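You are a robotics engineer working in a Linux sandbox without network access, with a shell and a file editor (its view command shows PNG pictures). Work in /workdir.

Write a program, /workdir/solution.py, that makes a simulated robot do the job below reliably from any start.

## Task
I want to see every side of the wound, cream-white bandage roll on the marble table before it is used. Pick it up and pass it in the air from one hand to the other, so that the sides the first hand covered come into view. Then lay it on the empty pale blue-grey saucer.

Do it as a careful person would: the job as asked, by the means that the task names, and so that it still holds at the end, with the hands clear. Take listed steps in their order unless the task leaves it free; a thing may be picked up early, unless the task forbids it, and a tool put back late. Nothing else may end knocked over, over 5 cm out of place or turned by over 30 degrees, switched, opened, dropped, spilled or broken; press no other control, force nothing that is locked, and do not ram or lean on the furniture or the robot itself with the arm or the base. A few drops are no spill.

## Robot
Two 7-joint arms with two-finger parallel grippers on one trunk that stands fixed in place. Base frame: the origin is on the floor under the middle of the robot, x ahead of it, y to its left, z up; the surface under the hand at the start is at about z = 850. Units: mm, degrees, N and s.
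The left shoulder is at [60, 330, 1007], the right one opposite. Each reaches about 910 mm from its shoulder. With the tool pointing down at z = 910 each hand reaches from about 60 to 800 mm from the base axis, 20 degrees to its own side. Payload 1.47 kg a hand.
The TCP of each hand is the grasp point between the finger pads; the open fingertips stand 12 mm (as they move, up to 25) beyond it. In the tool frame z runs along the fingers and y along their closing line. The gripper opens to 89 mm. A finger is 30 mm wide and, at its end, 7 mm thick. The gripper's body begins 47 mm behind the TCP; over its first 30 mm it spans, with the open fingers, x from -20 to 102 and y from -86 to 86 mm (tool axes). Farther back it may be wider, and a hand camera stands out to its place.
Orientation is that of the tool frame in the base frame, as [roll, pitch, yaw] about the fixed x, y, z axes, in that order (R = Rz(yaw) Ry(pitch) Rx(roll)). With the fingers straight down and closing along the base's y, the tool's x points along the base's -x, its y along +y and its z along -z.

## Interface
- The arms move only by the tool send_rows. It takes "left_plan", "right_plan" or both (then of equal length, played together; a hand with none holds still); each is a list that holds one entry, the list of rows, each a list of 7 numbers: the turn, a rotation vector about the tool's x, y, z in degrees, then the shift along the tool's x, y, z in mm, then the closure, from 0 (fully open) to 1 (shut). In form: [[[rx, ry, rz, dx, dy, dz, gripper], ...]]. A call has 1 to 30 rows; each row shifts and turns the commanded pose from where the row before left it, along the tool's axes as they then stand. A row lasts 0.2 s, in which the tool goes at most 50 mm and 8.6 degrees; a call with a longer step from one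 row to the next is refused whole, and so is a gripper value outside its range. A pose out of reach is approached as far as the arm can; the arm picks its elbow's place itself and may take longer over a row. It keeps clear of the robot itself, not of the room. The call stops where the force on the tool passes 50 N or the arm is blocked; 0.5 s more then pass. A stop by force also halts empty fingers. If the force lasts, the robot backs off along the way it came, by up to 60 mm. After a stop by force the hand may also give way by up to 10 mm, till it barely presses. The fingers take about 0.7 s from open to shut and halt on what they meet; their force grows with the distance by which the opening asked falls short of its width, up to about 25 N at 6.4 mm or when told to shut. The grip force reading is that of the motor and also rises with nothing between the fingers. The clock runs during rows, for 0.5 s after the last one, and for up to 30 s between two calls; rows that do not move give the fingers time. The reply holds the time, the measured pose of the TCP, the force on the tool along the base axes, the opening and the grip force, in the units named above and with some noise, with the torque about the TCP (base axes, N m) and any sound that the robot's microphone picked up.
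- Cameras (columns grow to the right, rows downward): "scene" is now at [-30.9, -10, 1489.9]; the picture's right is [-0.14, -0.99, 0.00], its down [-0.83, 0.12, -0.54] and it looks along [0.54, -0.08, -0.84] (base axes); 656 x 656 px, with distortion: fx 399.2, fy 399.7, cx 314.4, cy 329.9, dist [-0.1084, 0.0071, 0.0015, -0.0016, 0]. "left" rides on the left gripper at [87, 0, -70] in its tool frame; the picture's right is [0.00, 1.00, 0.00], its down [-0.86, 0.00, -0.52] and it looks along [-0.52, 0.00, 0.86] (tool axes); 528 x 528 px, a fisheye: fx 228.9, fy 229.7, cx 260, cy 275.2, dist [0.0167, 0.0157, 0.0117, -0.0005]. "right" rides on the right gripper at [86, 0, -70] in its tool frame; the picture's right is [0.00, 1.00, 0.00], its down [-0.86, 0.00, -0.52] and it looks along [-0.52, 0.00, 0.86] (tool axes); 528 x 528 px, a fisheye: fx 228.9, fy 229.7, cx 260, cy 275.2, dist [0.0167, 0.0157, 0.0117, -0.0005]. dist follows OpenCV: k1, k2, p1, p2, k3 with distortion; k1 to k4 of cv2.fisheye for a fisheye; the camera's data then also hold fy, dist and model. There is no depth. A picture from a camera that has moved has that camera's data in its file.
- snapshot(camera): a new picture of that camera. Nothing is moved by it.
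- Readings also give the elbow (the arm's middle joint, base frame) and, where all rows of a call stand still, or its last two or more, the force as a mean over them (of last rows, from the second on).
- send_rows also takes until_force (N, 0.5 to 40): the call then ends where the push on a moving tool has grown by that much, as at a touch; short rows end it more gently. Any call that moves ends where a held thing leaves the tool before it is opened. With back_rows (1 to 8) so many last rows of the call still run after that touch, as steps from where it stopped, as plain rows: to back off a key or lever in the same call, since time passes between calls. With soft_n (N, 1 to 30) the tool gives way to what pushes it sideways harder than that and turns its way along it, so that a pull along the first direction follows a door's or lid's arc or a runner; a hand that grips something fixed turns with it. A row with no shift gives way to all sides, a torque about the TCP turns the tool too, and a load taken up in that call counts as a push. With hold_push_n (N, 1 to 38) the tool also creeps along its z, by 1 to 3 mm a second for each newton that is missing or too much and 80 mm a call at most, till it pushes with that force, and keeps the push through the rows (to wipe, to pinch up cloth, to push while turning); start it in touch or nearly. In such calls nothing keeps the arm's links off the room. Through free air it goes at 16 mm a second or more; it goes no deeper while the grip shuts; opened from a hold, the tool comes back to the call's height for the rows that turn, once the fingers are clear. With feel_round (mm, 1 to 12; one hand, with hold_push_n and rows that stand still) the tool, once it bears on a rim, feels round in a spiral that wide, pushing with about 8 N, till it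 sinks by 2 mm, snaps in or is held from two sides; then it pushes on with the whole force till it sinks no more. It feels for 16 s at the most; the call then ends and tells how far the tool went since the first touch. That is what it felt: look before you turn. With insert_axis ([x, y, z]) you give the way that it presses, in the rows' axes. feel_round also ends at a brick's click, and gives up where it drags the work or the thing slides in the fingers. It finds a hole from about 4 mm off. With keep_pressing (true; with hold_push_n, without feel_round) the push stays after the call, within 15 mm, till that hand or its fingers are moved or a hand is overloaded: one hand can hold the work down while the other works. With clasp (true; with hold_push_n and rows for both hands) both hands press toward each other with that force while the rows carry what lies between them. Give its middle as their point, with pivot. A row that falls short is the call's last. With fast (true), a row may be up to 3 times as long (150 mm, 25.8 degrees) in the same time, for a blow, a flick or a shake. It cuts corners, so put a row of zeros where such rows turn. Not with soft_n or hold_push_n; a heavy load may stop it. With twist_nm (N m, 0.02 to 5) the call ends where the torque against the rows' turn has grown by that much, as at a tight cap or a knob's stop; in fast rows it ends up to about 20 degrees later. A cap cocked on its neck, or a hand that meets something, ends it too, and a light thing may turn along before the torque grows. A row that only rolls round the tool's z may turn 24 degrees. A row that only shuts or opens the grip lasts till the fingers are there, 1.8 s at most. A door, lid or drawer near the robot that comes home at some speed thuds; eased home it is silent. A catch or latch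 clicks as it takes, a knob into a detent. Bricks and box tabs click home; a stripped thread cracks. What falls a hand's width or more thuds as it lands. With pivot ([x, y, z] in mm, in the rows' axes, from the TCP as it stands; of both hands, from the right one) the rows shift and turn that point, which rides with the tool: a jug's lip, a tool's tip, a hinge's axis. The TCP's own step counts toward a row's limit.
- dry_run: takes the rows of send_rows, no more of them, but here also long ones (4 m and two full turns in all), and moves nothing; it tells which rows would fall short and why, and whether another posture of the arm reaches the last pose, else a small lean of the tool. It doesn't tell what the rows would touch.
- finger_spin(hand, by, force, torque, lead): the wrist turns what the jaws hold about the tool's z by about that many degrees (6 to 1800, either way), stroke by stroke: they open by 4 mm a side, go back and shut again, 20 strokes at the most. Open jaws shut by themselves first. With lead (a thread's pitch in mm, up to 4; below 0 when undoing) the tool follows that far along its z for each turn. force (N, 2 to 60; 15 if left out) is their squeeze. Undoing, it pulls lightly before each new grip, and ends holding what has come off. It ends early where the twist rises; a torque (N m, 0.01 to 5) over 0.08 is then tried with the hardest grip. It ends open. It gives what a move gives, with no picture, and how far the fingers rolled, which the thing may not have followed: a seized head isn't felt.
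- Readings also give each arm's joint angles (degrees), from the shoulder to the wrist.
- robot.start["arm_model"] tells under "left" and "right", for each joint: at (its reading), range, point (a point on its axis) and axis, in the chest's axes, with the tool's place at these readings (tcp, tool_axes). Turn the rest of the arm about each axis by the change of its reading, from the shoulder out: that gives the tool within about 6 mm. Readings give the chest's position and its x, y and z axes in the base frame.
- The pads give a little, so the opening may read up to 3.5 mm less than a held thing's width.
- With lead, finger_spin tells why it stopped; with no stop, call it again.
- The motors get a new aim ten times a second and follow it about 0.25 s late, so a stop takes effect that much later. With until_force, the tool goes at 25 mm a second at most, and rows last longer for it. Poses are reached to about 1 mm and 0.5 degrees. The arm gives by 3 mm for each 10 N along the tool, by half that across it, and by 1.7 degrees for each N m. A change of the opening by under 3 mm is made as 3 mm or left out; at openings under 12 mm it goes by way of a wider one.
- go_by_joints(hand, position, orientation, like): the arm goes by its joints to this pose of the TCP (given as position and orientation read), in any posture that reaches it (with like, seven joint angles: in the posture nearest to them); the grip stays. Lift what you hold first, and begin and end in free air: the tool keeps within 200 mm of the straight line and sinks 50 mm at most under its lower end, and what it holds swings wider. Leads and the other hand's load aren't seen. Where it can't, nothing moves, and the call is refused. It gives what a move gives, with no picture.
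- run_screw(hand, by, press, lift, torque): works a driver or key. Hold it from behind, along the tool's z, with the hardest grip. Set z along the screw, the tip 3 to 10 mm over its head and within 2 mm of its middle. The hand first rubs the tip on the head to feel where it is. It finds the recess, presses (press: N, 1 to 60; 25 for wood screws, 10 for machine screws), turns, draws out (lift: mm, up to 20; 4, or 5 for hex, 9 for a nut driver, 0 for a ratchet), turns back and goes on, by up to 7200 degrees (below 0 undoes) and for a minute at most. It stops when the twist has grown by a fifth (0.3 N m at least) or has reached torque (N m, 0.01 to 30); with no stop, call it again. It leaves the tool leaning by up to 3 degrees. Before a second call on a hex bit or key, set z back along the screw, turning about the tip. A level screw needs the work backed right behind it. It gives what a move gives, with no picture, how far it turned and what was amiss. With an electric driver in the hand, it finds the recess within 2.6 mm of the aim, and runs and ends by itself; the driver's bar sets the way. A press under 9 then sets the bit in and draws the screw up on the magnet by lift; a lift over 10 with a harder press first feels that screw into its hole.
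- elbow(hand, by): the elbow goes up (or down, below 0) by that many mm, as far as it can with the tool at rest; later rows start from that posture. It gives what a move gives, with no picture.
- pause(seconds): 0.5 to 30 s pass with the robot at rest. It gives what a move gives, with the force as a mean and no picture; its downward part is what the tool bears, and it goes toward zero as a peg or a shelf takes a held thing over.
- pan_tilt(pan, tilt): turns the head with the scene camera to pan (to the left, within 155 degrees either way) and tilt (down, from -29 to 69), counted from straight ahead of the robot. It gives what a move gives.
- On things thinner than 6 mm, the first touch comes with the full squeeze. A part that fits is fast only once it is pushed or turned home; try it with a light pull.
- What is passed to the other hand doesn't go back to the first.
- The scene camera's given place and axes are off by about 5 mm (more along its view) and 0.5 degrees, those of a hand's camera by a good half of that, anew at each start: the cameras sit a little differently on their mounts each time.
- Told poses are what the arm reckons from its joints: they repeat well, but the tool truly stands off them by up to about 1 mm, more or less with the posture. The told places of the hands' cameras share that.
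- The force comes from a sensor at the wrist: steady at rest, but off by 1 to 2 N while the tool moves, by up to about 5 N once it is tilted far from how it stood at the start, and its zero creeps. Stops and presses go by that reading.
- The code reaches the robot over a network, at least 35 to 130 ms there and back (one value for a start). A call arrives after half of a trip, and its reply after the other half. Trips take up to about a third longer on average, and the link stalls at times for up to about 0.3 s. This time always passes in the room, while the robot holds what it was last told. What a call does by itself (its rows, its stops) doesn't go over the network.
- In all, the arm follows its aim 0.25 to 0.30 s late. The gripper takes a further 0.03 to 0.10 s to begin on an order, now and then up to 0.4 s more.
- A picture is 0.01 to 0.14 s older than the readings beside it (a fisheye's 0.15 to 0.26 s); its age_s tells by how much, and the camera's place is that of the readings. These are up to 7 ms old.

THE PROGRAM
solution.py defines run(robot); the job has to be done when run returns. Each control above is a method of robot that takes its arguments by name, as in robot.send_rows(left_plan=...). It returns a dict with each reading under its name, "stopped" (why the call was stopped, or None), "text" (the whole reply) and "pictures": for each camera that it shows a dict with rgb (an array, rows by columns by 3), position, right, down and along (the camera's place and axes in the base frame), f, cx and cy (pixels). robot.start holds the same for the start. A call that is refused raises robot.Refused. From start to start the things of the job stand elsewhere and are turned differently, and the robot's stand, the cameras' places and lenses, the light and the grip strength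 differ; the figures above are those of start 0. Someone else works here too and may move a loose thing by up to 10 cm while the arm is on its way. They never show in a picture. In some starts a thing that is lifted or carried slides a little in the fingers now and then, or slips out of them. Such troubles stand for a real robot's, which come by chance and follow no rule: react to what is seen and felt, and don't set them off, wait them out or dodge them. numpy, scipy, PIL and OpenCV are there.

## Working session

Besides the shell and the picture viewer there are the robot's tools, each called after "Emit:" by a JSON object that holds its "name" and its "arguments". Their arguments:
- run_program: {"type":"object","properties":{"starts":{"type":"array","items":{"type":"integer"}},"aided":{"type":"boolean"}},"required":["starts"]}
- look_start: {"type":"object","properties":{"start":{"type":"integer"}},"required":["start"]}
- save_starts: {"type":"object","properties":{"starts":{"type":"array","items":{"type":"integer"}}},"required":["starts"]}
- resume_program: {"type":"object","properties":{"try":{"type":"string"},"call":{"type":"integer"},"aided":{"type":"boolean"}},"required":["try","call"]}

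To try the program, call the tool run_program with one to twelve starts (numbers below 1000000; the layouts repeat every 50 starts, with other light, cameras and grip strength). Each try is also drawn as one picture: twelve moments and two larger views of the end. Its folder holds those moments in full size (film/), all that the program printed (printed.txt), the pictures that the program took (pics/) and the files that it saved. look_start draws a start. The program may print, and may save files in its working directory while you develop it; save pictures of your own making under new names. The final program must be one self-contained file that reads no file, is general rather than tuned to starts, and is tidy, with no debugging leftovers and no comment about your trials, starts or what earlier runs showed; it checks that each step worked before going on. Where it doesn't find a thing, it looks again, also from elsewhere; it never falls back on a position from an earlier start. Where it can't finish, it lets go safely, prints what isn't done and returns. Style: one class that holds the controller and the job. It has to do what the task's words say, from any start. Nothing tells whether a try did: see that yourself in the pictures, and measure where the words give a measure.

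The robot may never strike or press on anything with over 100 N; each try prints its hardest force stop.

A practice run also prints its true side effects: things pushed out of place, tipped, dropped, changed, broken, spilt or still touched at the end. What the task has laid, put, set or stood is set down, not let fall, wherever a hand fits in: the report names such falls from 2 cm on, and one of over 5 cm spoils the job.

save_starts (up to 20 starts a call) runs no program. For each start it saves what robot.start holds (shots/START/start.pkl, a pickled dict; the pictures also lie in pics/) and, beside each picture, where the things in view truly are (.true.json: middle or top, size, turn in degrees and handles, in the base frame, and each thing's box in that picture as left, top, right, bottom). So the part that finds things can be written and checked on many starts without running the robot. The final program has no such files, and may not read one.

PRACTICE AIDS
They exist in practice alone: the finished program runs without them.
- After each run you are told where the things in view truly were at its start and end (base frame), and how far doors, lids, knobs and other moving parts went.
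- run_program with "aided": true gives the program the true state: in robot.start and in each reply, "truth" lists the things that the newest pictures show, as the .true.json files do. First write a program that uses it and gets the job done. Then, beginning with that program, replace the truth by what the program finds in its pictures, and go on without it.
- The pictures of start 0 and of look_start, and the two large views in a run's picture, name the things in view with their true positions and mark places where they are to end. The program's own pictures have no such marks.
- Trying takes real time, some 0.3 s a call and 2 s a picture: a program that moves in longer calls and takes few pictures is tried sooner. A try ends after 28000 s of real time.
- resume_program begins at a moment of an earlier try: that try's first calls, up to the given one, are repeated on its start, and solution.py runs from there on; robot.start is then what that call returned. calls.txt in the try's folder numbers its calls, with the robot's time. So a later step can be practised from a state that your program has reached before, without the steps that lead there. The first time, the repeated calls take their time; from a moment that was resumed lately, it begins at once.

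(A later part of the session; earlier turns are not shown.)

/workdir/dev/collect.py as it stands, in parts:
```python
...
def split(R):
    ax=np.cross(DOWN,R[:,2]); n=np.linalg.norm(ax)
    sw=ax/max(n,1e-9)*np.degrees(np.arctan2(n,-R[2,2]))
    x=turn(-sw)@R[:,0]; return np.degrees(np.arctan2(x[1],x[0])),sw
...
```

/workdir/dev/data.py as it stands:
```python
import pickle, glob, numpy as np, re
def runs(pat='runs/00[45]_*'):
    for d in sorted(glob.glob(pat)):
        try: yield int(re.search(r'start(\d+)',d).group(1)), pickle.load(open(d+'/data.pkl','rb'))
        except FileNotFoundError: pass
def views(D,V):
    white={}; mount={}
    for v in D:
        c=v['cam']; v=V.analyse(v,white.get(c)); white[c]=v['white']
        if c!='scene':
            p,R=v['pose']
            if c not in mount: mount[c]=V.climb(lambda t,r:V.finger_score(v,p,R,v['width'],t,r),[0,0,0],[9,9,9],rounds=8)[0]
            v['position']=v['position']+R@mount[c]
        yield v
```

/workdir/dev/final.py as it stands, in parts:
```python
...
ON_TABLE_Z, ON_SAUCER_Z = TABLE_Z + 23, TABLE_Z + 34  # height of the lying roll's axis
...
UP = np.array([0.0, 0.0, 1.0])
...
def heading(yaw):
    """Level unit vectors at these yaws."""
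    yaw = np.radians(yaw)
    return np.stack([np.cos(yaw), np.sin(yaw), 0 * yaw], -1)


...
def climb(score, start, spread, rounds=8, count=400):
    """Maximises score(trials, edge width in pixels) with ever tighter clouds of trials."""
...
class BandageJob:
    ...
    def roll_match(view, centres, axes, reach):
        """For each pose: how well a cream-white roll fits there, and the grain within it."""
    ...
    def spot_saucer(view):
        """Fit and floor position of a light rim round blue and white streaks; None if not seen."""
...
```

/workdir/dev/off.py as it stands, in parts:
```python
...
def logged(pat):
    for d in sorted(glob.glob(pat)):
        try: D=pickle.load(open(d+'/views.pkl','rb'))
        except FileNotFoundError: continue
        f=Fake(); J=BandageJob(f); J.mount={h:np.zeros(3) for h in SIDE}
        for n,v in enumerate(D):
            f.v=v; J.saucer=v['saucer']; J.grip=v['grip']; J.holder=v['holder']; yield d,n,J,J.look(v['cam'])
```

Emit:
{"name": "run_program", "arguments": {"starts": [100,101,102,103,104,105,106,108,109,110,111,112]}}

```text
start 100: the program ran to its end; ended at 76 s after 49 calls; force stops 0; side effects: none; picture: runs/007_start100/film.png
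truly, at the start (base frame, mm): bandage roll middle [363.0, 142.0, 873.0], turned 24.0 degrees; salad saucer middle [364.0, -224.0, 860.0], turned 164.0 degrees; brass mortar middle [560.0, 40.0, 901.0], turned 90.0 degrees; espresso cup middle [520.0, 240.0, 879.0], turned 90.0 degrees; brass pestle middle [487.0, -65.0, 869.0], turned 0.0 degrees; almond cup middle [530.0, 330.0, 900.0], turned 90.0 degrees; green olive middle [565.0, -191.0, 863.0], turned 144.0 degrees; green olive middle [572.0, -164.0, 863.0], turned 47.0 degrees; walnut middle [541.0, -299.0, 868.0], turned 60.0 degrees; green olive middle [585.0, -214.0, 863.0], turned -164.0 degrees; olive dish middle [590.0, -185.0, 858.0], turned 90.0 degrees; green olive middle [602.0, -194.0, 863.0], turned -56.0 degrees; green olive middle [608.0, -168.0, 863.0], turned 4.0 degrees; blue thread reel middle [300.0, 393.0, 870.0], turned 90.0 degrees; walnut middle [572.0, -331.0, 868.0], turned -129.0 degrees; walnut middle [595.0, -299.0, 868.0], turned 165.0 degrees
truly, at the end (base frame, mm): bandage roll middle [363.0, -225.0, 883.0], turned 75.0 degrees; salad saucer middle [364.0, -224.0, 860.0], turned 164.0 degrees; blue thread reel middle [300.0, 393.0, 870.0], turned 90.0 degrees; espresso cup middle [520.0, 240.0, 879.0], turned 90.0 degrees; almond cup middle [530.0, 330.0, 900.0], turned 90.0 degrees; walnut middle [541.0, -299.0, 868.0], turned 60.0 degrees; brass pestle middle [487.0, -65.0, 869.0], turned 0.0 degrees; green olive middle [565.0, -191.0, 863.0], turned 144.0 degrees; walnut middle [572.0, -331.0, 868.0], turned -129.0 degrees; walnut dish middle [570.0, -330.0, 858.0], turned 90.0 degrees; green olive middle [585.0, -214.0, 863.0], turned -164.0 degrees; green olive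 middle [572.0, -164.0, 863.0], turned 47.0 degrees; walnut middle [595.0, -299.0, 868.0], turned 165.0 degrees; walnut middle [575.0, -371.0, 868.0], turned -176.0 degrees; olive dish middle [590.0, -185.0, 858.0], turned 90.0 degrees; green olive middle [602.0, -194.0, 863.0], turned -56.0 degrees
The roll was passed from hand to hand, shown and laid on the saucer.

start 101: the program ran to its end; ended at 79 s after 49 calls; force stops 0; side effects: none; picture: runs/007_start101/film.png
truly, at the start (base frame, mm): bandage roll middle [365.0, 254.0, 873.0], turned -107.0 degrees; salad saucer middle [264.0, -422.0, 860.0], turned -17.0 degrees; brass pestle middle [487.0, -15.0, 869.0], turned 0.0 degrees; brass mortar middle [560.0, 90.0, 901.0], turned 90.0 degrees; blue thread reel middle [300.0, 227.0, 870.0], turned 90.0 degrees; green olive middle [572.0, -114.0, 863.0], turned 47.0 degrees; green olive middle [565.0, -141.0, 863.0], turned 144.0 degrees; walnut middle [541.0, -249.0, 868.0], turned 60.0 degrees; green olive middle [608.0, -118.0, 863.0], turned 4.0 degrees; espresso cup middle [520.0, 290.0, 879.0], turned 90.0 degrees; olive dish middle [590.0, -135.0, 858.0], turned 90.0 degrees; walnut middle [572.0, -281.0, 868.0], turned -129.0 degrees; green olive middle [602.0, -144.0, 863.0], turned -56.0 degrees; green olive middle [585.0, -164.0, 863.0], turned -164.0 degrees; walnut middle [575.0, -321.0, 868.0], turned -176.0 degrees; walnut dish middle [570.0, -280.0, 858.0], turned 90.0 degrees
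truly, at the end (base frame, mm): bandage roll middle [264.0, -423.0, 884.0], turned -135.0 degrees; salad saucer middle [264.0, -422.0, 860.0], turned -18.0 degrees; blue thread reel middle [300.0, 227.0, 870.0], turned 90.0 degrees; espresso cup middle [520.0, 290.0, 879.0], turned 90.0 degrees; almond cup middle [530.0, 380.0, 900.0], turned 90.0 degrees; walnut middle [541.0, -249.0, 868.0], turned 60.0 degrees; walnut middle [572.0, -281.0, 868.0], turned -129.0 degrees; walnut middle [575.0, -321.0, 868.0], turned -176.0 degrees; walnut dish middle [570.0, -280.0, 858.0], turned 90.0 degrees; brass mortar middle [560.0, 90.0, 901.0], turned 90.0 degrees; walnut middle [595.0, -249.0, 868.0], turned 165.0 degrees; green olive middle [565.0, -141.0, 863.0], turned 144.0 degrees; green olive middle [585.0, -164.0, 863.0], turned -164.0 degrees; brass pestle middle [487.0, -15.0, 869.0], turned 0.0 degrees; walnut middle [610.0, -287.0, 868.0], turned -128.0 degrees; green olive middle [572.0, -114.0, 863.0], turned 47.0 degrees
The roll was passed from hand to hand, shown and laid on the saucer.

start 102: the program ran to its end; ended at 247 s after 211 calls; force stops 0; side effects: none; picture: runs/007_start102/film.png
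truly, at the start (base frame, mm): bandage roll middle [380.0, 156.0, 873.0], turned 84.0 degrees; salad saucer middle [309.0, -355.0, 860.0], turned 127.0 degrees; water glass middle [600.0, -460.0, 903.0], turned 90.0 degrees; walnut middle [575.0, -371.0, 868.0], turned -176.0 degrees; walnut middle [541.0, -299.0, 868.0], turned 60.0 degrees; walnut middle [572.0, -331.0, 868.0], turned -129.0 degrees; walnut dish middle [570.0, -330.0, 858.0], turned 90.0 degrees; walnut middle [610.0, -337.0, 868.0], turned -128.0 degrees; walnut middle [595.0, -299.0, 868.0], turned 165.0 degrees; orange half middle [545.0, -575.0, 868.0], turned 83.0 degrees; blue thread reel middle [300.0, 147.0, 870.0], turned 90.0 degrees; green olive middle [584.0, -214.0, 863.0], turned -164.0 degrees; orange half middle [630.0, -575.0, 868.0], turned 88.0 degrees; green olive middle [564.0, -191.0, 863.0], turned 144.0 degrees; brass pestle middle [487.0, -65.0, 869.0], turned 0.0 degrees; green olive middle [602.0, -194.0, 863.0], turned -56.0 degrees
truly, at the end (base frame, mm): bandage roll middle [308.0, -357.0, 884.0], turned 150.0 degrees; salad saucer middle [309.0, -355.0, 860.0], turned 127.0 degrees; blue thread reel middle [300.0, 147.0, 870.0], turned 90.0 degrees; espresso cup middle [520.0, 240.0, 879.0], turned 90.0 degrees; almond cup middle [530.0, 330.0, 900.0], turned 90.0 degrees; walnut middle [541.0, -299.0, 868.0], turned 60.0 degrees; brass pestle middle [487.0, -65.0, 869.0], turned 0.0 degrees; green olive middle [564.0, -191.0, 863.0], turned 144.0 degrees; walnut middle [572.0, -331.0, 868.0], turned -129.0 degrees; walnut dish middle [570.0, -330.0, 858.0], turned 90.0 degrees; green olive middle [584.0, -214.0, 863.0], turned -164.0 degrees; green olive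 middle [572.0, -165.0, 863.0], turned 47.0 degrees; walnut middle [595.0, -299.0, 868.0], turned 165.0 degrees; walnut middle [575.0, -371.0, 868.0], turned -176.0 degrees; olive dish middle [590.0, -185.0, 858.0], turned 90.0 degrees; green olive middle [602.0, -194.0, 863.0], turned -56.0 degrees
Setback: the roll does not lie on the saucer
Setback: the roll is not where it was seen
Setback: the roll is not where it was seen
Setback: the roll does not lie on the saucer
Setback: the roll is not where it was seen
Setback: the roll is not where it was seen
Setback: the roll is not where it was seen
Setback: the roll is not where it was seen
Setback: the roll is not where it was seen
Setback: the roll is not where it was seen
Not done: the roll was not laid on the saucer.

start 103: the program ran to its end; ended at 78 s after 49 calls; force stops 0; side effects: none; picture: runs/007_start103/film.png
truly, at the start (base frame, mm): bandage roll middle [293.0, 15.0, 873.0], turned 51.0 degrees; salad saucer middle [312.0, -159.0, 860.0], turned -164.0 degrees; brass mortar middle [560.0, 40.0, 901.0], turned 90.0 degrees; espresso cup middle [520.0, 240.0, 879.0], turned 90.0 degrees; brass pestle middle [487.0, -65.0, 869.0], turned 0.0 degrees; blue thread reel middle [358.0, 300.0, 870.0], turned 90.0 degrees; almond cup middle [530.0, 330.0, 900.0], turned 90.0 degrees; walnut middle [541.0, -299.0, 868.0], turned 60.0 degrees; green olive middle [565.0, -191.0, 863.0], turned 144.0 degrees; green olive middle [572.0, -164.0, 863.0], turned 47.0 degrees; green olive middle [585.0, -214.0, 863.0], turned -164.0 degrees; walnut middle [572.0, -331.0, 868.0], turned -129.0 degrees; olive dish middle [590.0, -185.0, 858.0], turned 90.0 degrees; green olive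 middle [602.0, -194.0, 863.0], turned -56.0 degrees; walnut dish middle [570.0, -330.0, 858.0], turned 90.0 degrees; walnut middle [595.0, -299.0, 868.0], turned 165.0 degrees
truly, at the end (base frame, mm): bandage roll middle [312.0, -160.0, 884.0], turned 90.0 degrees; salad saucer middle [312.0, -158.0, 860.0], turned -165.0 degrees; blue thread reel middle [358.0, 300.0, 870.0], turned 90.0 degrees; espresso cup middle [520.0, 240.0, 879.0], turned 90.0 degrees; almond cup middle [530.0, 330.0, 900.0], turned 90.0 degrees; walnut middle [541.0, -299.0, 868.0], turned 60.0 degrees; brass pestle middle [487.0, -65.0, 869.0], turned 0.0 degrees; green olive middle [565.0, -191.0, 863.0], turned 144.0 degrees; walnut middle [572.0, -331.0, 868.0], turned -129.0 degrees; walnut dish middle [570.0, -330.0, 858.0], turned 90.0 degrees; green olive middle [585.0, -214.0, 863.0], turned -164.0 degrees; green olive middle [572.0, -164.0, 863.0], turned 47.0 degrees; walnut middle [595.0, -299.0, 868.0], turned 165.0 degrees; walnut middle [575.0, -371.0, 868.0], turned -176.0 degrees; olive dish middle [590.0, -185.0, 858.0], turned 90.0 degrees; green olive middle [602.0, -194.0, 863.0], turned -56.0 degrees
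The roll was passed from hand to hand, shown and laid on the saucer.

start 104: the program ran to its end; ended at 88 s after 50 calls; force stops 0; side effects: none; picture: runs/007_start104/film.png
truly, at the start (base frame, mm): bandage roll middle [411.0, 309.0, 873.0], turned 58.0 degrees; salad saucer middle [310.0, -91.0, 860.0], turned 57.0 degrees; brass pestle middle [487.0, -15.0, 869.0], turned 0.0 degrees; almond cup middle [530.0, 380.0, 900.0], turned 90.0 degrees; espresso cup middle [520.0, 290.0, 879.0], turned 90.0 degrees; blue thread reel middle [300.0, 264.0, 870.0], turned 90.0 degrees; brass mortar middle [560.0, 90.0, 901.0], turned 90.0 degrees; green olive middle [572.0, -114.0, 863.0], turned 47.0 degrees; green olive middle [565.0, -141.0, 863.0], turned 144.0 degrees; green olive middle [585.0, -164.0, 863.0], turned -164.0 degrees; olive dish middle [590.0, -135.0, 858.0], turned 90.0 degrees; green olive middle [608.0, -118.0, 863.0], turned 4.0 degrees; green olive middle [602.0, -144.0, 863.0], turned -56.0 degrees; walnut middle [541.0, -249.0, 868.0], turned 60.0 degrees; date middle [574.0, 510.0, 863.0], turned -43.0 degrees; walnut middle [595.0, -249.0, 868.0], turned 165.0 degrees
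truly, at the end (base frame, mm): bandage roll middle [311.0, -93.0, 884.0], turned -90.0 degrees; salad saucer middle [310.0, -91.0, 860.0], turned 57.0 degrees; blue thread reel middle [300.0, 264.0, 870.0], turned 90.0 degrees; espresso cup middle [520.0, 290.0, 879.0], turned 90.0 degrees; almond cup middle [530.0, 380.0, 900.0], turned 90.0 degrees; walnut middle [541.0, -249.0, 868.0], turned 60.0 degrees; walnut middle [572.0, -281.0, 868.0], turned -129.0 degrees; walnut middle [575.0, -321.0, 868.0], turned -176.0 degrees; walnut dish middle [570.0, -280.0, 858.0], turned 90.0 degrees; walnut middle [595.0, -249.0, 868.0], turned 165.0 degrees; green olive middle [565.0, -141.0, 863.0], turned 144.0 degrees; brass mortar middle [560.0, 90.0, 901.0], turned 90.0 degrees; green olive middle [585.0, -164.0, 863.0], turned -164.0 degrees; brass pestle middle [487.0, -15.0, 869.0], turned 0.0 degrees; walnut middle [610.0, -287.0, 868.0], turned -128.0 degrees; green olive middle [572.0, -114.0, 863.0], turned 47.0 degrees
The roll was passed from hand to hand, shown and laid on the saucer.

start 105: the program ran to its end; ended at 83 s after 49 calls; force stops 0; side effects: none; picture: runs/007_start105/film.png
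truly, at the start (base frame, mm): bandage roll middle [282.0, 270.0, 873.0], turned -71.0 degrees; salad saucer middle [334.0, -64.0, 860.0], turned 7.0 degrees; zest grater middle [500.0, 600.0, 947.0], turned 90.0 degrees; date middle [554.0, 451.0, 863.0], turned -97.0 degrees; almond cup middle [530.0, 280.0, 900.0], turned 90.0 degrees; brass mortar middle [560.0, -10.0, 901.0], turned 90.0 degrees; date middle [575.0, 410.0, 863.0], turned -43.0 degrees; brass pestle middle [487.0, -115.0, 869.0], turned 0.0 degrees; date middle [580.0, 485.0, 863.0], turned 125.0 degrees; date middle [594.0, 437.0, 863.0], turned 90.0 degrees; date dish middle [610.0, 450.0, 858.0], turned 90.0 degrees; date middle [617.0, 396.0, 863.0], turned -166.0 degrees; date middle [621.0, 484.0, 863.0], turned 58.0 degrees; espresso cup middle [520.0, 190.0, 879.0], turned 90.0 degrees; date middle [634.0, 428.0, 863.0], turned 162.0 degrees; date middle [659.0, 476.0, 863.0], turned -59.0 degrees
truly, at the end (base frame, mm): bandage roll middle [333.0, -63.0, 884.0], turned -90.0 degrees; salad saucer middle [334.0, -64.0, 860.0], turned 6.0 degrees; blue thread reel middle [200.0, 250.0, 870.0], turned 90.0 degrees; almond cup middle [530.0, 280.0, 900.0], turned 90.0 degrees; brass pestle middle [487.0, -115.0, 869.0], turned 0.0 degrees; espresso cup middle [520.0, 190.0, 879.0], turned 90.0 degrees; walnut middle [541.0, -349.0, 868.0], turned 60.0 degrees; green olive middle [564.0, -241.0, 863.0], turned 144.0 degrees; green olive middle [572.0, -215.0, 863.0], turned 47.0 degrees; green olive middle [584.0, -264.0, 863.0], turned -164.0 degrees; walnut middle [572.0, -381.0, 868.0], turned -129.0 degrees; olive dish middle [590.0, -235.0, 858.0], turned 90.0 degrees; date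 middle [575.0, 410.0, 863.0], turned -43.0 degrees; green olive middle [602.0, -244.0, 863.0], turned -56.0 degrees; date middle [554.0, 451.0, 863.0], turned -97.0 degrees; walnut dish middle [570.0, -380.0, 858.0], turned 90.0 degrees
The roll was passed from hand to hand, shown and laid on the saucer.

start 106: the program ran to its end; ended at 77 s after 49 calls; force stops 0; side effects: none; picture: runs/007_start106/film.png
truly, at the start (base frame, mm): bandage roll middle [364.0, 221.0, 873.0], turned 27.0 degrees; salad saucer middle [288.0, -3.0, 860.0], turned 38.0 degrees; blue thread reel middle [300.0, 291.0, 870.0], turned 90.0 degrees; almond cup middle [530.0, 380.0, 900.0], turned 90.0 degrees; espresso cup middle [520.0, 290.0, 879.0], turned 90.0 degrees; brass pestle middle [487.0, -15.0, 869.0], turned 0.0 degrees; brass mortar middle [560.0, 90.0, 901.0], turned 90.0 degrees; green olive middle [572.0, -115.0, 863.0], turned 47.0 degrees; green olive middle [564.0, -141.0, 863.0], turned 144.0 degrees; green olive middle [608.0, -119.0, 863.0], turned 4.0 degrees; olive dish middle [590.0, -135.0, 858.0], turned 90.0 degrees; green olive middle [602.0, -144.0, 863.0], turned -56.0 degrees; green olive middle [584.0, -164.0, 863.0], turned -164.0 degrees; date middle [575.0, 510.0, 863.0], turned -43.0 degrees; date middle [554.0, 551.0, 863.0], turned -97.0 degrees; walnut middle [541.0, -249.0, 868.0], turned 60.0 degrees
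truly, at the end (base frame, mm): bandage roll middle [288.0, -4.0, 884.0], turned 105.0 degrees; salad saucer middle [288.0, -4.0, 860.0], turned 38.0 degrees; blue thread reel middle [300.0, 291.0, 870.0], turned 90.0 degrees; almond cup middle [530.0, 380.0, 900.0], turned 90.0 degrees; espresso cup middle [520.0, 290.0, 879.0], turned 90.0 degrees; walnut middle [541.0, -249.0, 868.0], turned 60.0 degrees; walnut middle [572.0, -281.0, 868.0], turned -129.0 degrees; walnut middle [575.0, -321.0, 868.0], turned -176.0 degrees; walnut dish middle [570.0, -280.0, 858.0], turned 90.0 degrees; walnut middle [595.0, -249.0, 868.0], turned 165.0 degrees; green olive middle [564.0, -141.0, 863.0], turned 144.0 degrees; green olive middle [584.0, -164.0, 863.0], turned -164.0 degrees; brass pestle middle [487.0, -15.0, 869.0], turned 0.0 degrees; walnut middle [610.0, -287.0, 868.0], turned -128.0 degrees; green olive middle [572.0, -115.0, 863.0], turned 47.0 degrees; water glass middle [600.0, -410.0, 903.0], turned 90.0 degrees
truly, parts that move: olive pitter plunger slides from 0 (shut) to 44 (open) mm: -0 at the start, -0 to -0 on the way, -0 at the end
The roll was passed from hand to hand, shown and laid on the saucer.

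start 108: the program ran to its end; ended at 80 s after 49 calls; force stops 0; side effects: none; picture: runs/007_start108/film.png
truly, at the start (base frame, mm): bandage roll middle [359.0, -22.0, 873.0], turned 113.0 degrees; salad saucer middle [299.0, -203.0, 860.0], turned 111.0 degrees; brass mortar middle [560.0, -10.0, 901.0], turned 90.0 degrees; water glass middle [600.0, -510.0, 903.0], turned 90.0 degrees; walnut middle [575.0, -421.0, 868.0], turned -176.0 degrees; walnut middle [542.0, -349.0, 868.0], turned 60.0 degrees; walnut middle [572.0, -381.0, 868.0], turned -129.0 degrees; brass pestle middle [487.0, -115.0, 869.0], turned 0.0 degrees; espresso cup middle [520.0, 190.0, 879.0], turned 90.0 degrees; walnut dish middle [570.0, -380.0, 858.0], turned 90.0 degrees; orange half middle [545.0, -625.0, 868.0], turned 84.0 degrees; walnut middle [610.0, -387.0, 868.0], turned -128.0 degrees; walnut middle [595.0, -349.0, 868.0], turned 165.0 degrees; orange half middle [630.0, -624.0, 868.0], turned 88.0 degrees; almond cup middle [530.0, 280.0, 900.0], turned 90.0 degrees; green olive middle [585.0, -264.0, 863.0], turned -164.0 degrees
truly, at the end (base frame, mm): bandage roll middle [300.0, -204.0, 884.0], turned -90.0 degrees; salad saucer middle [299.0, -203.0, 860.0], turned 111.0 degrees; blue thread reel middle [300.0, 214.0, 870.0], turned 90.0 degrees; almond cup middle [530.0, 280.0, 900.0], turned 90.0 degrees; espresso cup middle [520.0, 190.0, 879.0], turned 90.0 degrees; brass pestle middle [487.0, -115.0, 869.0], turned 0.0 degrees; walnut middle [542.0, -349.0, 868.0], turned 60.0 degrees; green olive middle [565.0, -241.0, 863.0], turned 144.0 degrees; green olive middle [572.0, -214.0, 863.0], turned 47.0 degrees; green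 olive middle [585.0, -264.0, 863.0], turned -164.0 degrees; walnut middle [572.0, -381.0, 868.0], turned -129.0 degrees; olive dish middle [590.0, -235.0, 858.0], turned 90.0 degrees; green olive middle [602.0, -244.0, 863.0], turned -56.0 degrees; walnut dish middle [570.0, -380.0, 858.0], turned 90.0 degrees; walnut middle [595.0, -349.0, 868.0], turned 165.0 degrees; green olive middle [608.0, -218.0, 863.0], turned 4.0 degrees
The roll was passed from hand to hand, shown and laid on the saucer.

start 109: the program ran to its end; ended at 80 s after 49 calls; force stops 0; side effects: none; picture: runs/007_start109/film.png
truly, at the start (base frame, mm): bandage roll middle [269.0, 3.0, 873.0], turned -68.0 degrees; salad saucer middle [283.0, -206.0, 860.0], turned -140.0 degrees; brass mortar middle [560.0, 90.0, 901.0], turned 90.0 degrees; brass pestle middle [487.0, -15.0, 869.0], turned 0.0 degrees; green olive middle [572.0, -114.0, 863.0], turned 47.0 degrees; walnut middle [541.0, -249.0, 868.0], turned 60.0 degrees; green olive middle [565.0, -141.0, 863.0], turned 144.0 degrees; green olive middle [608.0, -118.0, 863.0], turned 4.0 degrees; olive dish middle [590.0, -135.0, 858.0], turned 90.0 degrees; walnut middle [572.0, -281.0, 868.0], turned -129.0 degrees; green olive middle [602.0, -144.0, 863.0], turned -56.0 degrees; walnut middle [575.0, -321.0, 868.0], turned -176.0 degrees; green olive middle [585.0, -164.0, 863.0], turned -164.0 degrees; walnut dish middle [570.0, -280.0, 858.0], turned 90.0 degrees; espresso cup middle [520.0, 290.0, 879.0], turned 90.0 degrees; walnut middle [595.0, -249.0, 868.0], turned 165.0 degrees
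truly, at the end (base frame, mm): bandage roll middle [283.0, -207.0, 884.0], turned 90.0 degrees; salad saucer middle [283.0, -205.0, 860.0], turned -140.0 degrees; blue thread reel middle [300.0, 251.0, 870.0], turned 90.0 degrees; espresso cup middle [520.0, 290.0, 879.0], turned 90.0 degrees; almond cup middle [530.0, 380.0, 900.0], turned 90.0 degrees; walnut middle [541.0, -249.0, 868.0], turned 60.0 degrees; walnut middle [572.0, -281.0, 868.0], turned -129.0 degrees; walnut middle [575.0, -321.0, 868.0], turned -176.0 degrees; walnut dish middle [570.0, -280.0, 858.0], turned 90.0 degrees; brass mortar middle [560.0, 90.0, 901.0], turned 90.0 degrees; walnut middle [595.0, -249.0, 868.0], turned 165.0 degrees; green olive middle [565.0, -141.0, 863.0], turned 144.0 degrees; green olive middle [585.0, -164.0, 863.0], turned -164.0 degrees; brass pestle middle [487.0, -15.0, 869.0], turned 0.0 degrees; walnut middle [610.0, -287.0, 868.0], turned -128.0 degrees; green olive middle [572.0, -114.0, 863.0], turned 47.0 degrees
truly, parts that move: olive pitter plunger slides from 0 (shut) to 44 (open) mm: -0 at the start, -0 to -0 on the way, -0 at the end
The roll was passed from hand to hand, shown and laid on the saucer.

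start 110: the program ran to its end; ended at 83 s after 48 calls; force stops 0; side effects: none; picture: runs/007_start110/film.png
truly, at the start (base frame, mm): bandage roll middle [327.0, 344.0, 873.0], turned -67.0 degrees; salad saucer middle [353.0, 88.0, 860.0], turned 18.0 degrees; brass pestle middle [487.0, -15.0, 869.0], turned 0.0 degrees; brass mortar middle [560.0, 90.0, 901.0], turned 90.0 degrees; blue thread reel middle [300.0, 439.0, 870.0], turned 90.0 degrees; almond cup middle [530.0, 380.0, 900.0], turned 90.0 degrees; espresso cup middle [520.0, 290.0, 879.0], turned 90.0 degrees; green olive middle [572.0, -114.0, 863.0], turned 47.0 degrees; green olive middle [565.0, -141.0, 863.0], turned 144.0 degrees; green olive middle [608.0, -118.0, 863.0], turned 4.0 degrees; olive dish middle [590.0, -135.0, 858.0], turned 90.0 degrees; zest grater middle [500.0, 700.0, 947.0], turned 90.0 degrees; date middle [554.0, 551.0, 863.0], turned -97.0 degrees; date middle [574.0, 510.0, 863.0], turned -43.0 degrees; green olive middle [602.0, -144.0, 863.0], turned -56.0 degrees; green olive middle [585.0, -164.0, 863.0], turned -164.0 degrees
truly, at the end (base frame, mm): bandage roll middle [354.0, 88.0, 884.0], turned 45.0 degrees; salad saucer middle [353.0, 88.0, 860.0], turned 18.0 degrees; blue thread reel middle [300.0, 439.0, 870.0], turned 90.0 degrees; almond cup middle [530.0, 380.0, 900.0], turned 90.0 degrees; walnut middle [541.0, -249.0, 868.0], turned 60.0 degrees; espresso cup middle [520.0, 290.0, 879.0], turned 90.0 degrees; walnut middle [572.0, -281.0, 868.0], turned -129.0 degrees; date middle [554.0, 551.0, 863.0], turned -97.0 degrees; walnut middle [575.0, -321.0, 868.0], turned -176.0 degrees; date middle [574.0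, 510.0, 863.0], turned -43.0 degrees; walnut dish middle [570.0, -280.0, 858.0], turned 90.0 degrees; zest grater middle [500.0, 700.0, 947.0], turned 90.0 degrees; walnut middle [595.0, -249.0, 868.0], turned 165.0 degrees; green olive middle [565.0, -141.0, 863.0], turned 144.0 degrees; green olive middle [585.0, -164.0, 863.0], turned -164.0 degrees; brass pestle middle [487.0, -15.0, 869.0], turned 0.0 degrees
truly, parts that move: olive pitter plunger slides from 0 (shut) to 44 (open) mm: -0 at the start, -0 to -0 on the way, -0 at the end
The roll was passed from hand to hand, shown and laid on the saucer.

start 111: the program ran to its end; ended at 82 s after 49 calls; force stops 0; side effects: none; picture: runs/007_start111/film.png
truly, at the start (base frame, mm): bandage roll middle [212.0, 85.0, 873.0], turned -94.0 degrees; salad saucer middle [372.0, -515.0, 860.0], turned -127.0 degrees; brass pestle middle [487.0, -65.0, 869.0], turned 0.0 degrees; water glass middle [600.0, -460.0, 903.0], turned 90.0 degrees; brass mortar middle [560.0, 40.0, 901.0], turned 90.0 degrees; orange half middle [545.0, -575.0, 868.0], turned 84.0 degrees; walnut middle [575.0, -371.0, 868.0], turned -176.0 degrees; green olive middle [572.0, -164.0, 863.0], turned 47.0 degrees; green olive middle [565.0, -191.0, 863.0], turned 144.0 degrees; walnut middle [572.0, -331.0, 868.0], turned -129.0 degrees; walnut middle [541.0, -299.0, 868.0], turned 60.0 degrees; walnut dish middle [570.0, -330.0, 858.0], turned 90.0 degrees; olive dish middle [590.0, -185.0, 858.0], turned 90.0 degrees; green olive middle [608.0, -168.0, 863.0], turned 4.0 degrees; green olive middle [585.0, -214.0, 863.0], turned -164.0 degrees; walnut middle [610.0, -337.0, 868.0], turned -128.0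 degrees
truly, at the end (base frame, mm): bandage roll middle [369.0, -519.0, 884.0], turned 30.0 degrees; salad saucer middle [372.0, -515.0, 860.0], turned -127.0 degrees; blue thread reel middle [300.0, 162.0, 870.0], turned 90.0 degrees; espresso cup middle [520.0, 240.0, 879.0], turned 90.0 degrees; almond cup middle [530.0, 330.0, 900.0], turned 90.0 degrees; walnut middle [541.0, -299.0, 868.0], turned 60.0 degrees; brass pestle middle [487.0, -65.0, 869.0], turned 0.0 degrees; green olive middle [565.0, -191.0, 863.0], turned 144.0 degrees; walnut middle [572.0, -331.0, 868.0], turned -129.0 degrees; walnut dish middle [570.0, -330.0, 858.0], turned 90.0 degrees; green olive middle [585.0, -214.0, 863.0], turned -164.0 degrees; green olive middle [572.0, -164.0, 863.0], turned 47.0 degrees; walnut middle [595.0, -299.0, 868.0], turned 165.0 degrees; walnut middle [575.0, -371.0, 868.0], turned -176.0 degrees; olive dish middle [590.0, -185.0, 858.0], turned 90.0 degrees; green olive middle [602.0, -194.0, 863.0], turned -56.0 degrees
The roll was passed from hand to hand, shown and laid on the saucer.

start 112: the program ran to its end; ended at 81 s after 49 calls; force stops 0; side effects: none; picture: runs/007_start112/film.png
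truly, at the start (base frame, mm): bandage roll middle [205.0, 24.0, 873.0], turned 43.0 degrees; salad saucer middle [270.0, -191.0, 860.0], turned -42.0 degrees; brass pestle middle [487.0, -15.0, 869.0], turned 0.0 degrees; brass mortar middle [560.0, 90.0, 901.0], turned 90.0 degrees; water glass middle [600.0, -410.0, 903.0], turned 90.0 degrees; green olive middle [572.0, -115.0, 863.0], turned 47.0 degrees; walnut middle [575.0, -321.0, 868.0], turned -176.0 degrees; green olive middle [564.0, -141.0, 863.0], turned 144.0 degrees; walnut middle [541.0, -249.0, 868.0], turned 60.0 degrees; walnut middle [572.0, -281.0, 868.0], turned -129.0 degrees; orange half middle [545.0, -525.0, 868.0], turned 83.0 degrees; walnut dish middle [570.0, -280.0, 858.0], turned 90.0 degrees; green olive middle [608.0, -119.0, 863.0], turned 4.0 degrees; olive dish middle [590.0, -135.0, 858.0], turned 90.0 degrees; green olive middle [584.0, -164.0, 863.0], turned -164.0 degrees; green olive middle [602.0, -144.0, 863.0], turned -56.0 degrees
truly, at the end (base frame, mm): bandage roll middle [270.0, -191.0, 883.0], turned 90.0 degrees; salad saucer middle [270.0, -191.0, 860.0], turned -42.0 degrees; blue thread reel middle [300.0, 263.0, 870.0], turned 90.0 degrees; espresso cup middle [520.0, 290.0, 879.0], turned 90.0 degrees; almond cup middle [530.0, 380.0, 900.0], turned 90.0 degrees; walnut middle [541.0, -249.0, 868.0], turned 60.0 degrees; walnut middle [572.0, -281.0, 868.0], turned -129.0 degrees; walnut middle [575.0, -321.0, 868.0], turned -176.0 degrees; walnut dish middle [570.0, -280.0, 858.0], turned 90.0 degrees; walnut middle [595.0, -249.0, 868.0], turned 165.0 degrees; brass mortar middle [560.0, 90.0, 901.0], turned 90.0 degrees; green olive middle [564.0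, -141.0, 863.0], turned 144.0 degrees; green olive middle [584.0, -164.0, 863.0], turned -164.0 degrees; brass pestle middle [487.0, -15.0, 869.0], turned 0.0 degrees; walnut middle [610.0, -287.0, 868.0], turned -128.0 degrees; green olive middle [572.0, -115.0, 863.0], turned 47.0 degrees
The roll was passed from hand to hand, shown and laid on the saucer.
```

```bash
cd /workdir; cat > dev/t12.py <<'EOF'
from off import *
ims=[]; pick=[int(a) for a in sys.argv[2].split(',')]
for d,n,J,v in logged(sys.argv[1]):
    if n in pick:
        g=np.dstack([v['gauze']*255,v['pale']*255,v['gauze']*255]).astype(np.uint8)
        ims.append(np.vstack([cv2.resize(v['rgb'],(450,450)),cv2.resize(g,(450,450))]))
        if J.saucer is not None:
            m=J.saucer+ON_SAUCER_Z*UP
            def match(t,r): return J.roll_match(v,np.c_[t[:,:2],np.full(len(t),m[2])],heading(t[:,2]),r)
            p,f=climb(lambda *t:match(*t)[0],[m[0],m[1],0],[25,25,90]); print(n,v['cam'],p,f,match(p[None],1.2)[1],J.spot_saucer(v))
    if n>max(pick): break
cv2.imwrite('dev/a.png',np.hstack(ims)[...,::-1])
EOF
python dev/t12.py runs/007_start102 10,11,13,14; grep -E "spot_|on_saucer|RAISED|in_hand" runs/007_start102/log.txt | sed -n 7,40p | cut -c1-150
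```

```text
10 right [ 310.99 -357.39   59.14] 0.9952911730741649 [0.01] (np.float32(0.7266524), array([ 308., -354.,    0.]))
11 scene [ 318.14 -359.76   61.21] 1.2703363654571205 [0.02] (np.float32(0.7516575), array([ 314., -356.,    0.]))
13 right [ 311.17 -357.86   59.26] 1.226012126431696 [0.01] (np.float32(0.6604372), array([ 308., -352.,    0.]))
14 right [ 311.34 -358.8    59.13] 0.8922457748970613 [0.01] (np.float32(0.7207211), array([ 310., -356.,    0.]))
13.7 spot_roll (<view>)  -> (1.18, [381.09 155.86 873.  ], -95.58) 
21.6 spot_roll (<view>)  -> (1.18, [379.43 157.14 873.  ], 84.39) 
33.0 roll_in_hand (left, (<view>))  -> ([ 329.98   -3.49 1029.78], 0.00) 
39.1 roll_in_hand (left, (<view>, <view>))  -> ([ 329.39   -3.21 1030.26], 0.00) 
63.8 spot_saucer (<view>)  -> (0.5236243, [ 310. -356.    0.]) 
69.0 spot_saucer (<view>)  -> (0.4967997, [ 310. -356.    0.]) 
69.0 roll_in_hand (right, (<view>))  -> ([ 309.53 -355.74  936.17], -1.08) 
76.7 spot_saucer (<view>)  -> (0.72665197, [ 308. -354.    0.]) 
76.7 roll_on_saucer (<view>)  -> False 
76.7 lay_down RAISED RuntimeError('the roll does not lie on the saucer')
88.6 spot_saucer (<view>)  -> (0.7516575, [ 314. -356.    0.]) 
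88.6 spot_saucer (<view>)  -> None 
88.6 spot_saucer (<view>)  -> (0.66017747, [ 308. -352.    0.]) 
88.6 spot_roll (<view>)  -> (1.27, [ 318.19 -359.7   884.  ], 61.07) 
88.6 spot_roll (<view>)  -> None 
88.6 spot_roll (<view>)  -> (1.23, [ 311.28 -357.88  884.  ], 58.98) 
92.3 spot_roll (<view>)  -> None 
92.3 pick_up RAISED RuntimeError('the roll is not where it was seen')
104.5 spot_saucer (<view>)  -> (0.75373197, [ 314. -356.    0.]) 
104.5 spot_saucer (<view>)  -> None 
104.5 spot_saucer (<view>)  -> (0.6709002, [ 310. -352.    0.]) 
104.5 spot_roll (<view>)  -> (1.27, [ 317.95 -359.57  884.  ], 61.17) 
104.5 spot_roll (<view>)  -> None 
104.5 spot_roll (<view>)  -> (1.23, [ 310.7  -357.11  884.  ], 57.41) 
107.9 spot_roll (<view>)  -> None 
107.9 pick_up RAISED RuntimeError('the roll is not where it was seen')
119.9 spot_saucer (<view>)  -> (0.7523005, [ 314. -356.    0.]) 
119.9 spot_saucer (<view>)  -> None 
119.9 spot_saucer (<view>)  -> (0.6716169, [ 308. -352.    0.]) 
119.9 spot_roll (<view>)  -> (1.28, [ 318.8  -359.94  884.  ], 58.91) 
119.9 spot_roll (<view>)  -> None 
119.9 spot_roll (<view>)  -> (1.18, [ 310.29 -357.43  884.  ], 56.90) 
123.2 spot_roll (<view>)  -> (1.07, [ 311.57 -357.73  884.  ], 59.86) 
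131.6 spot_roll (<view>)  -> (1.14, [ 312.62 -357.82  884.  ], 60.16) 
```

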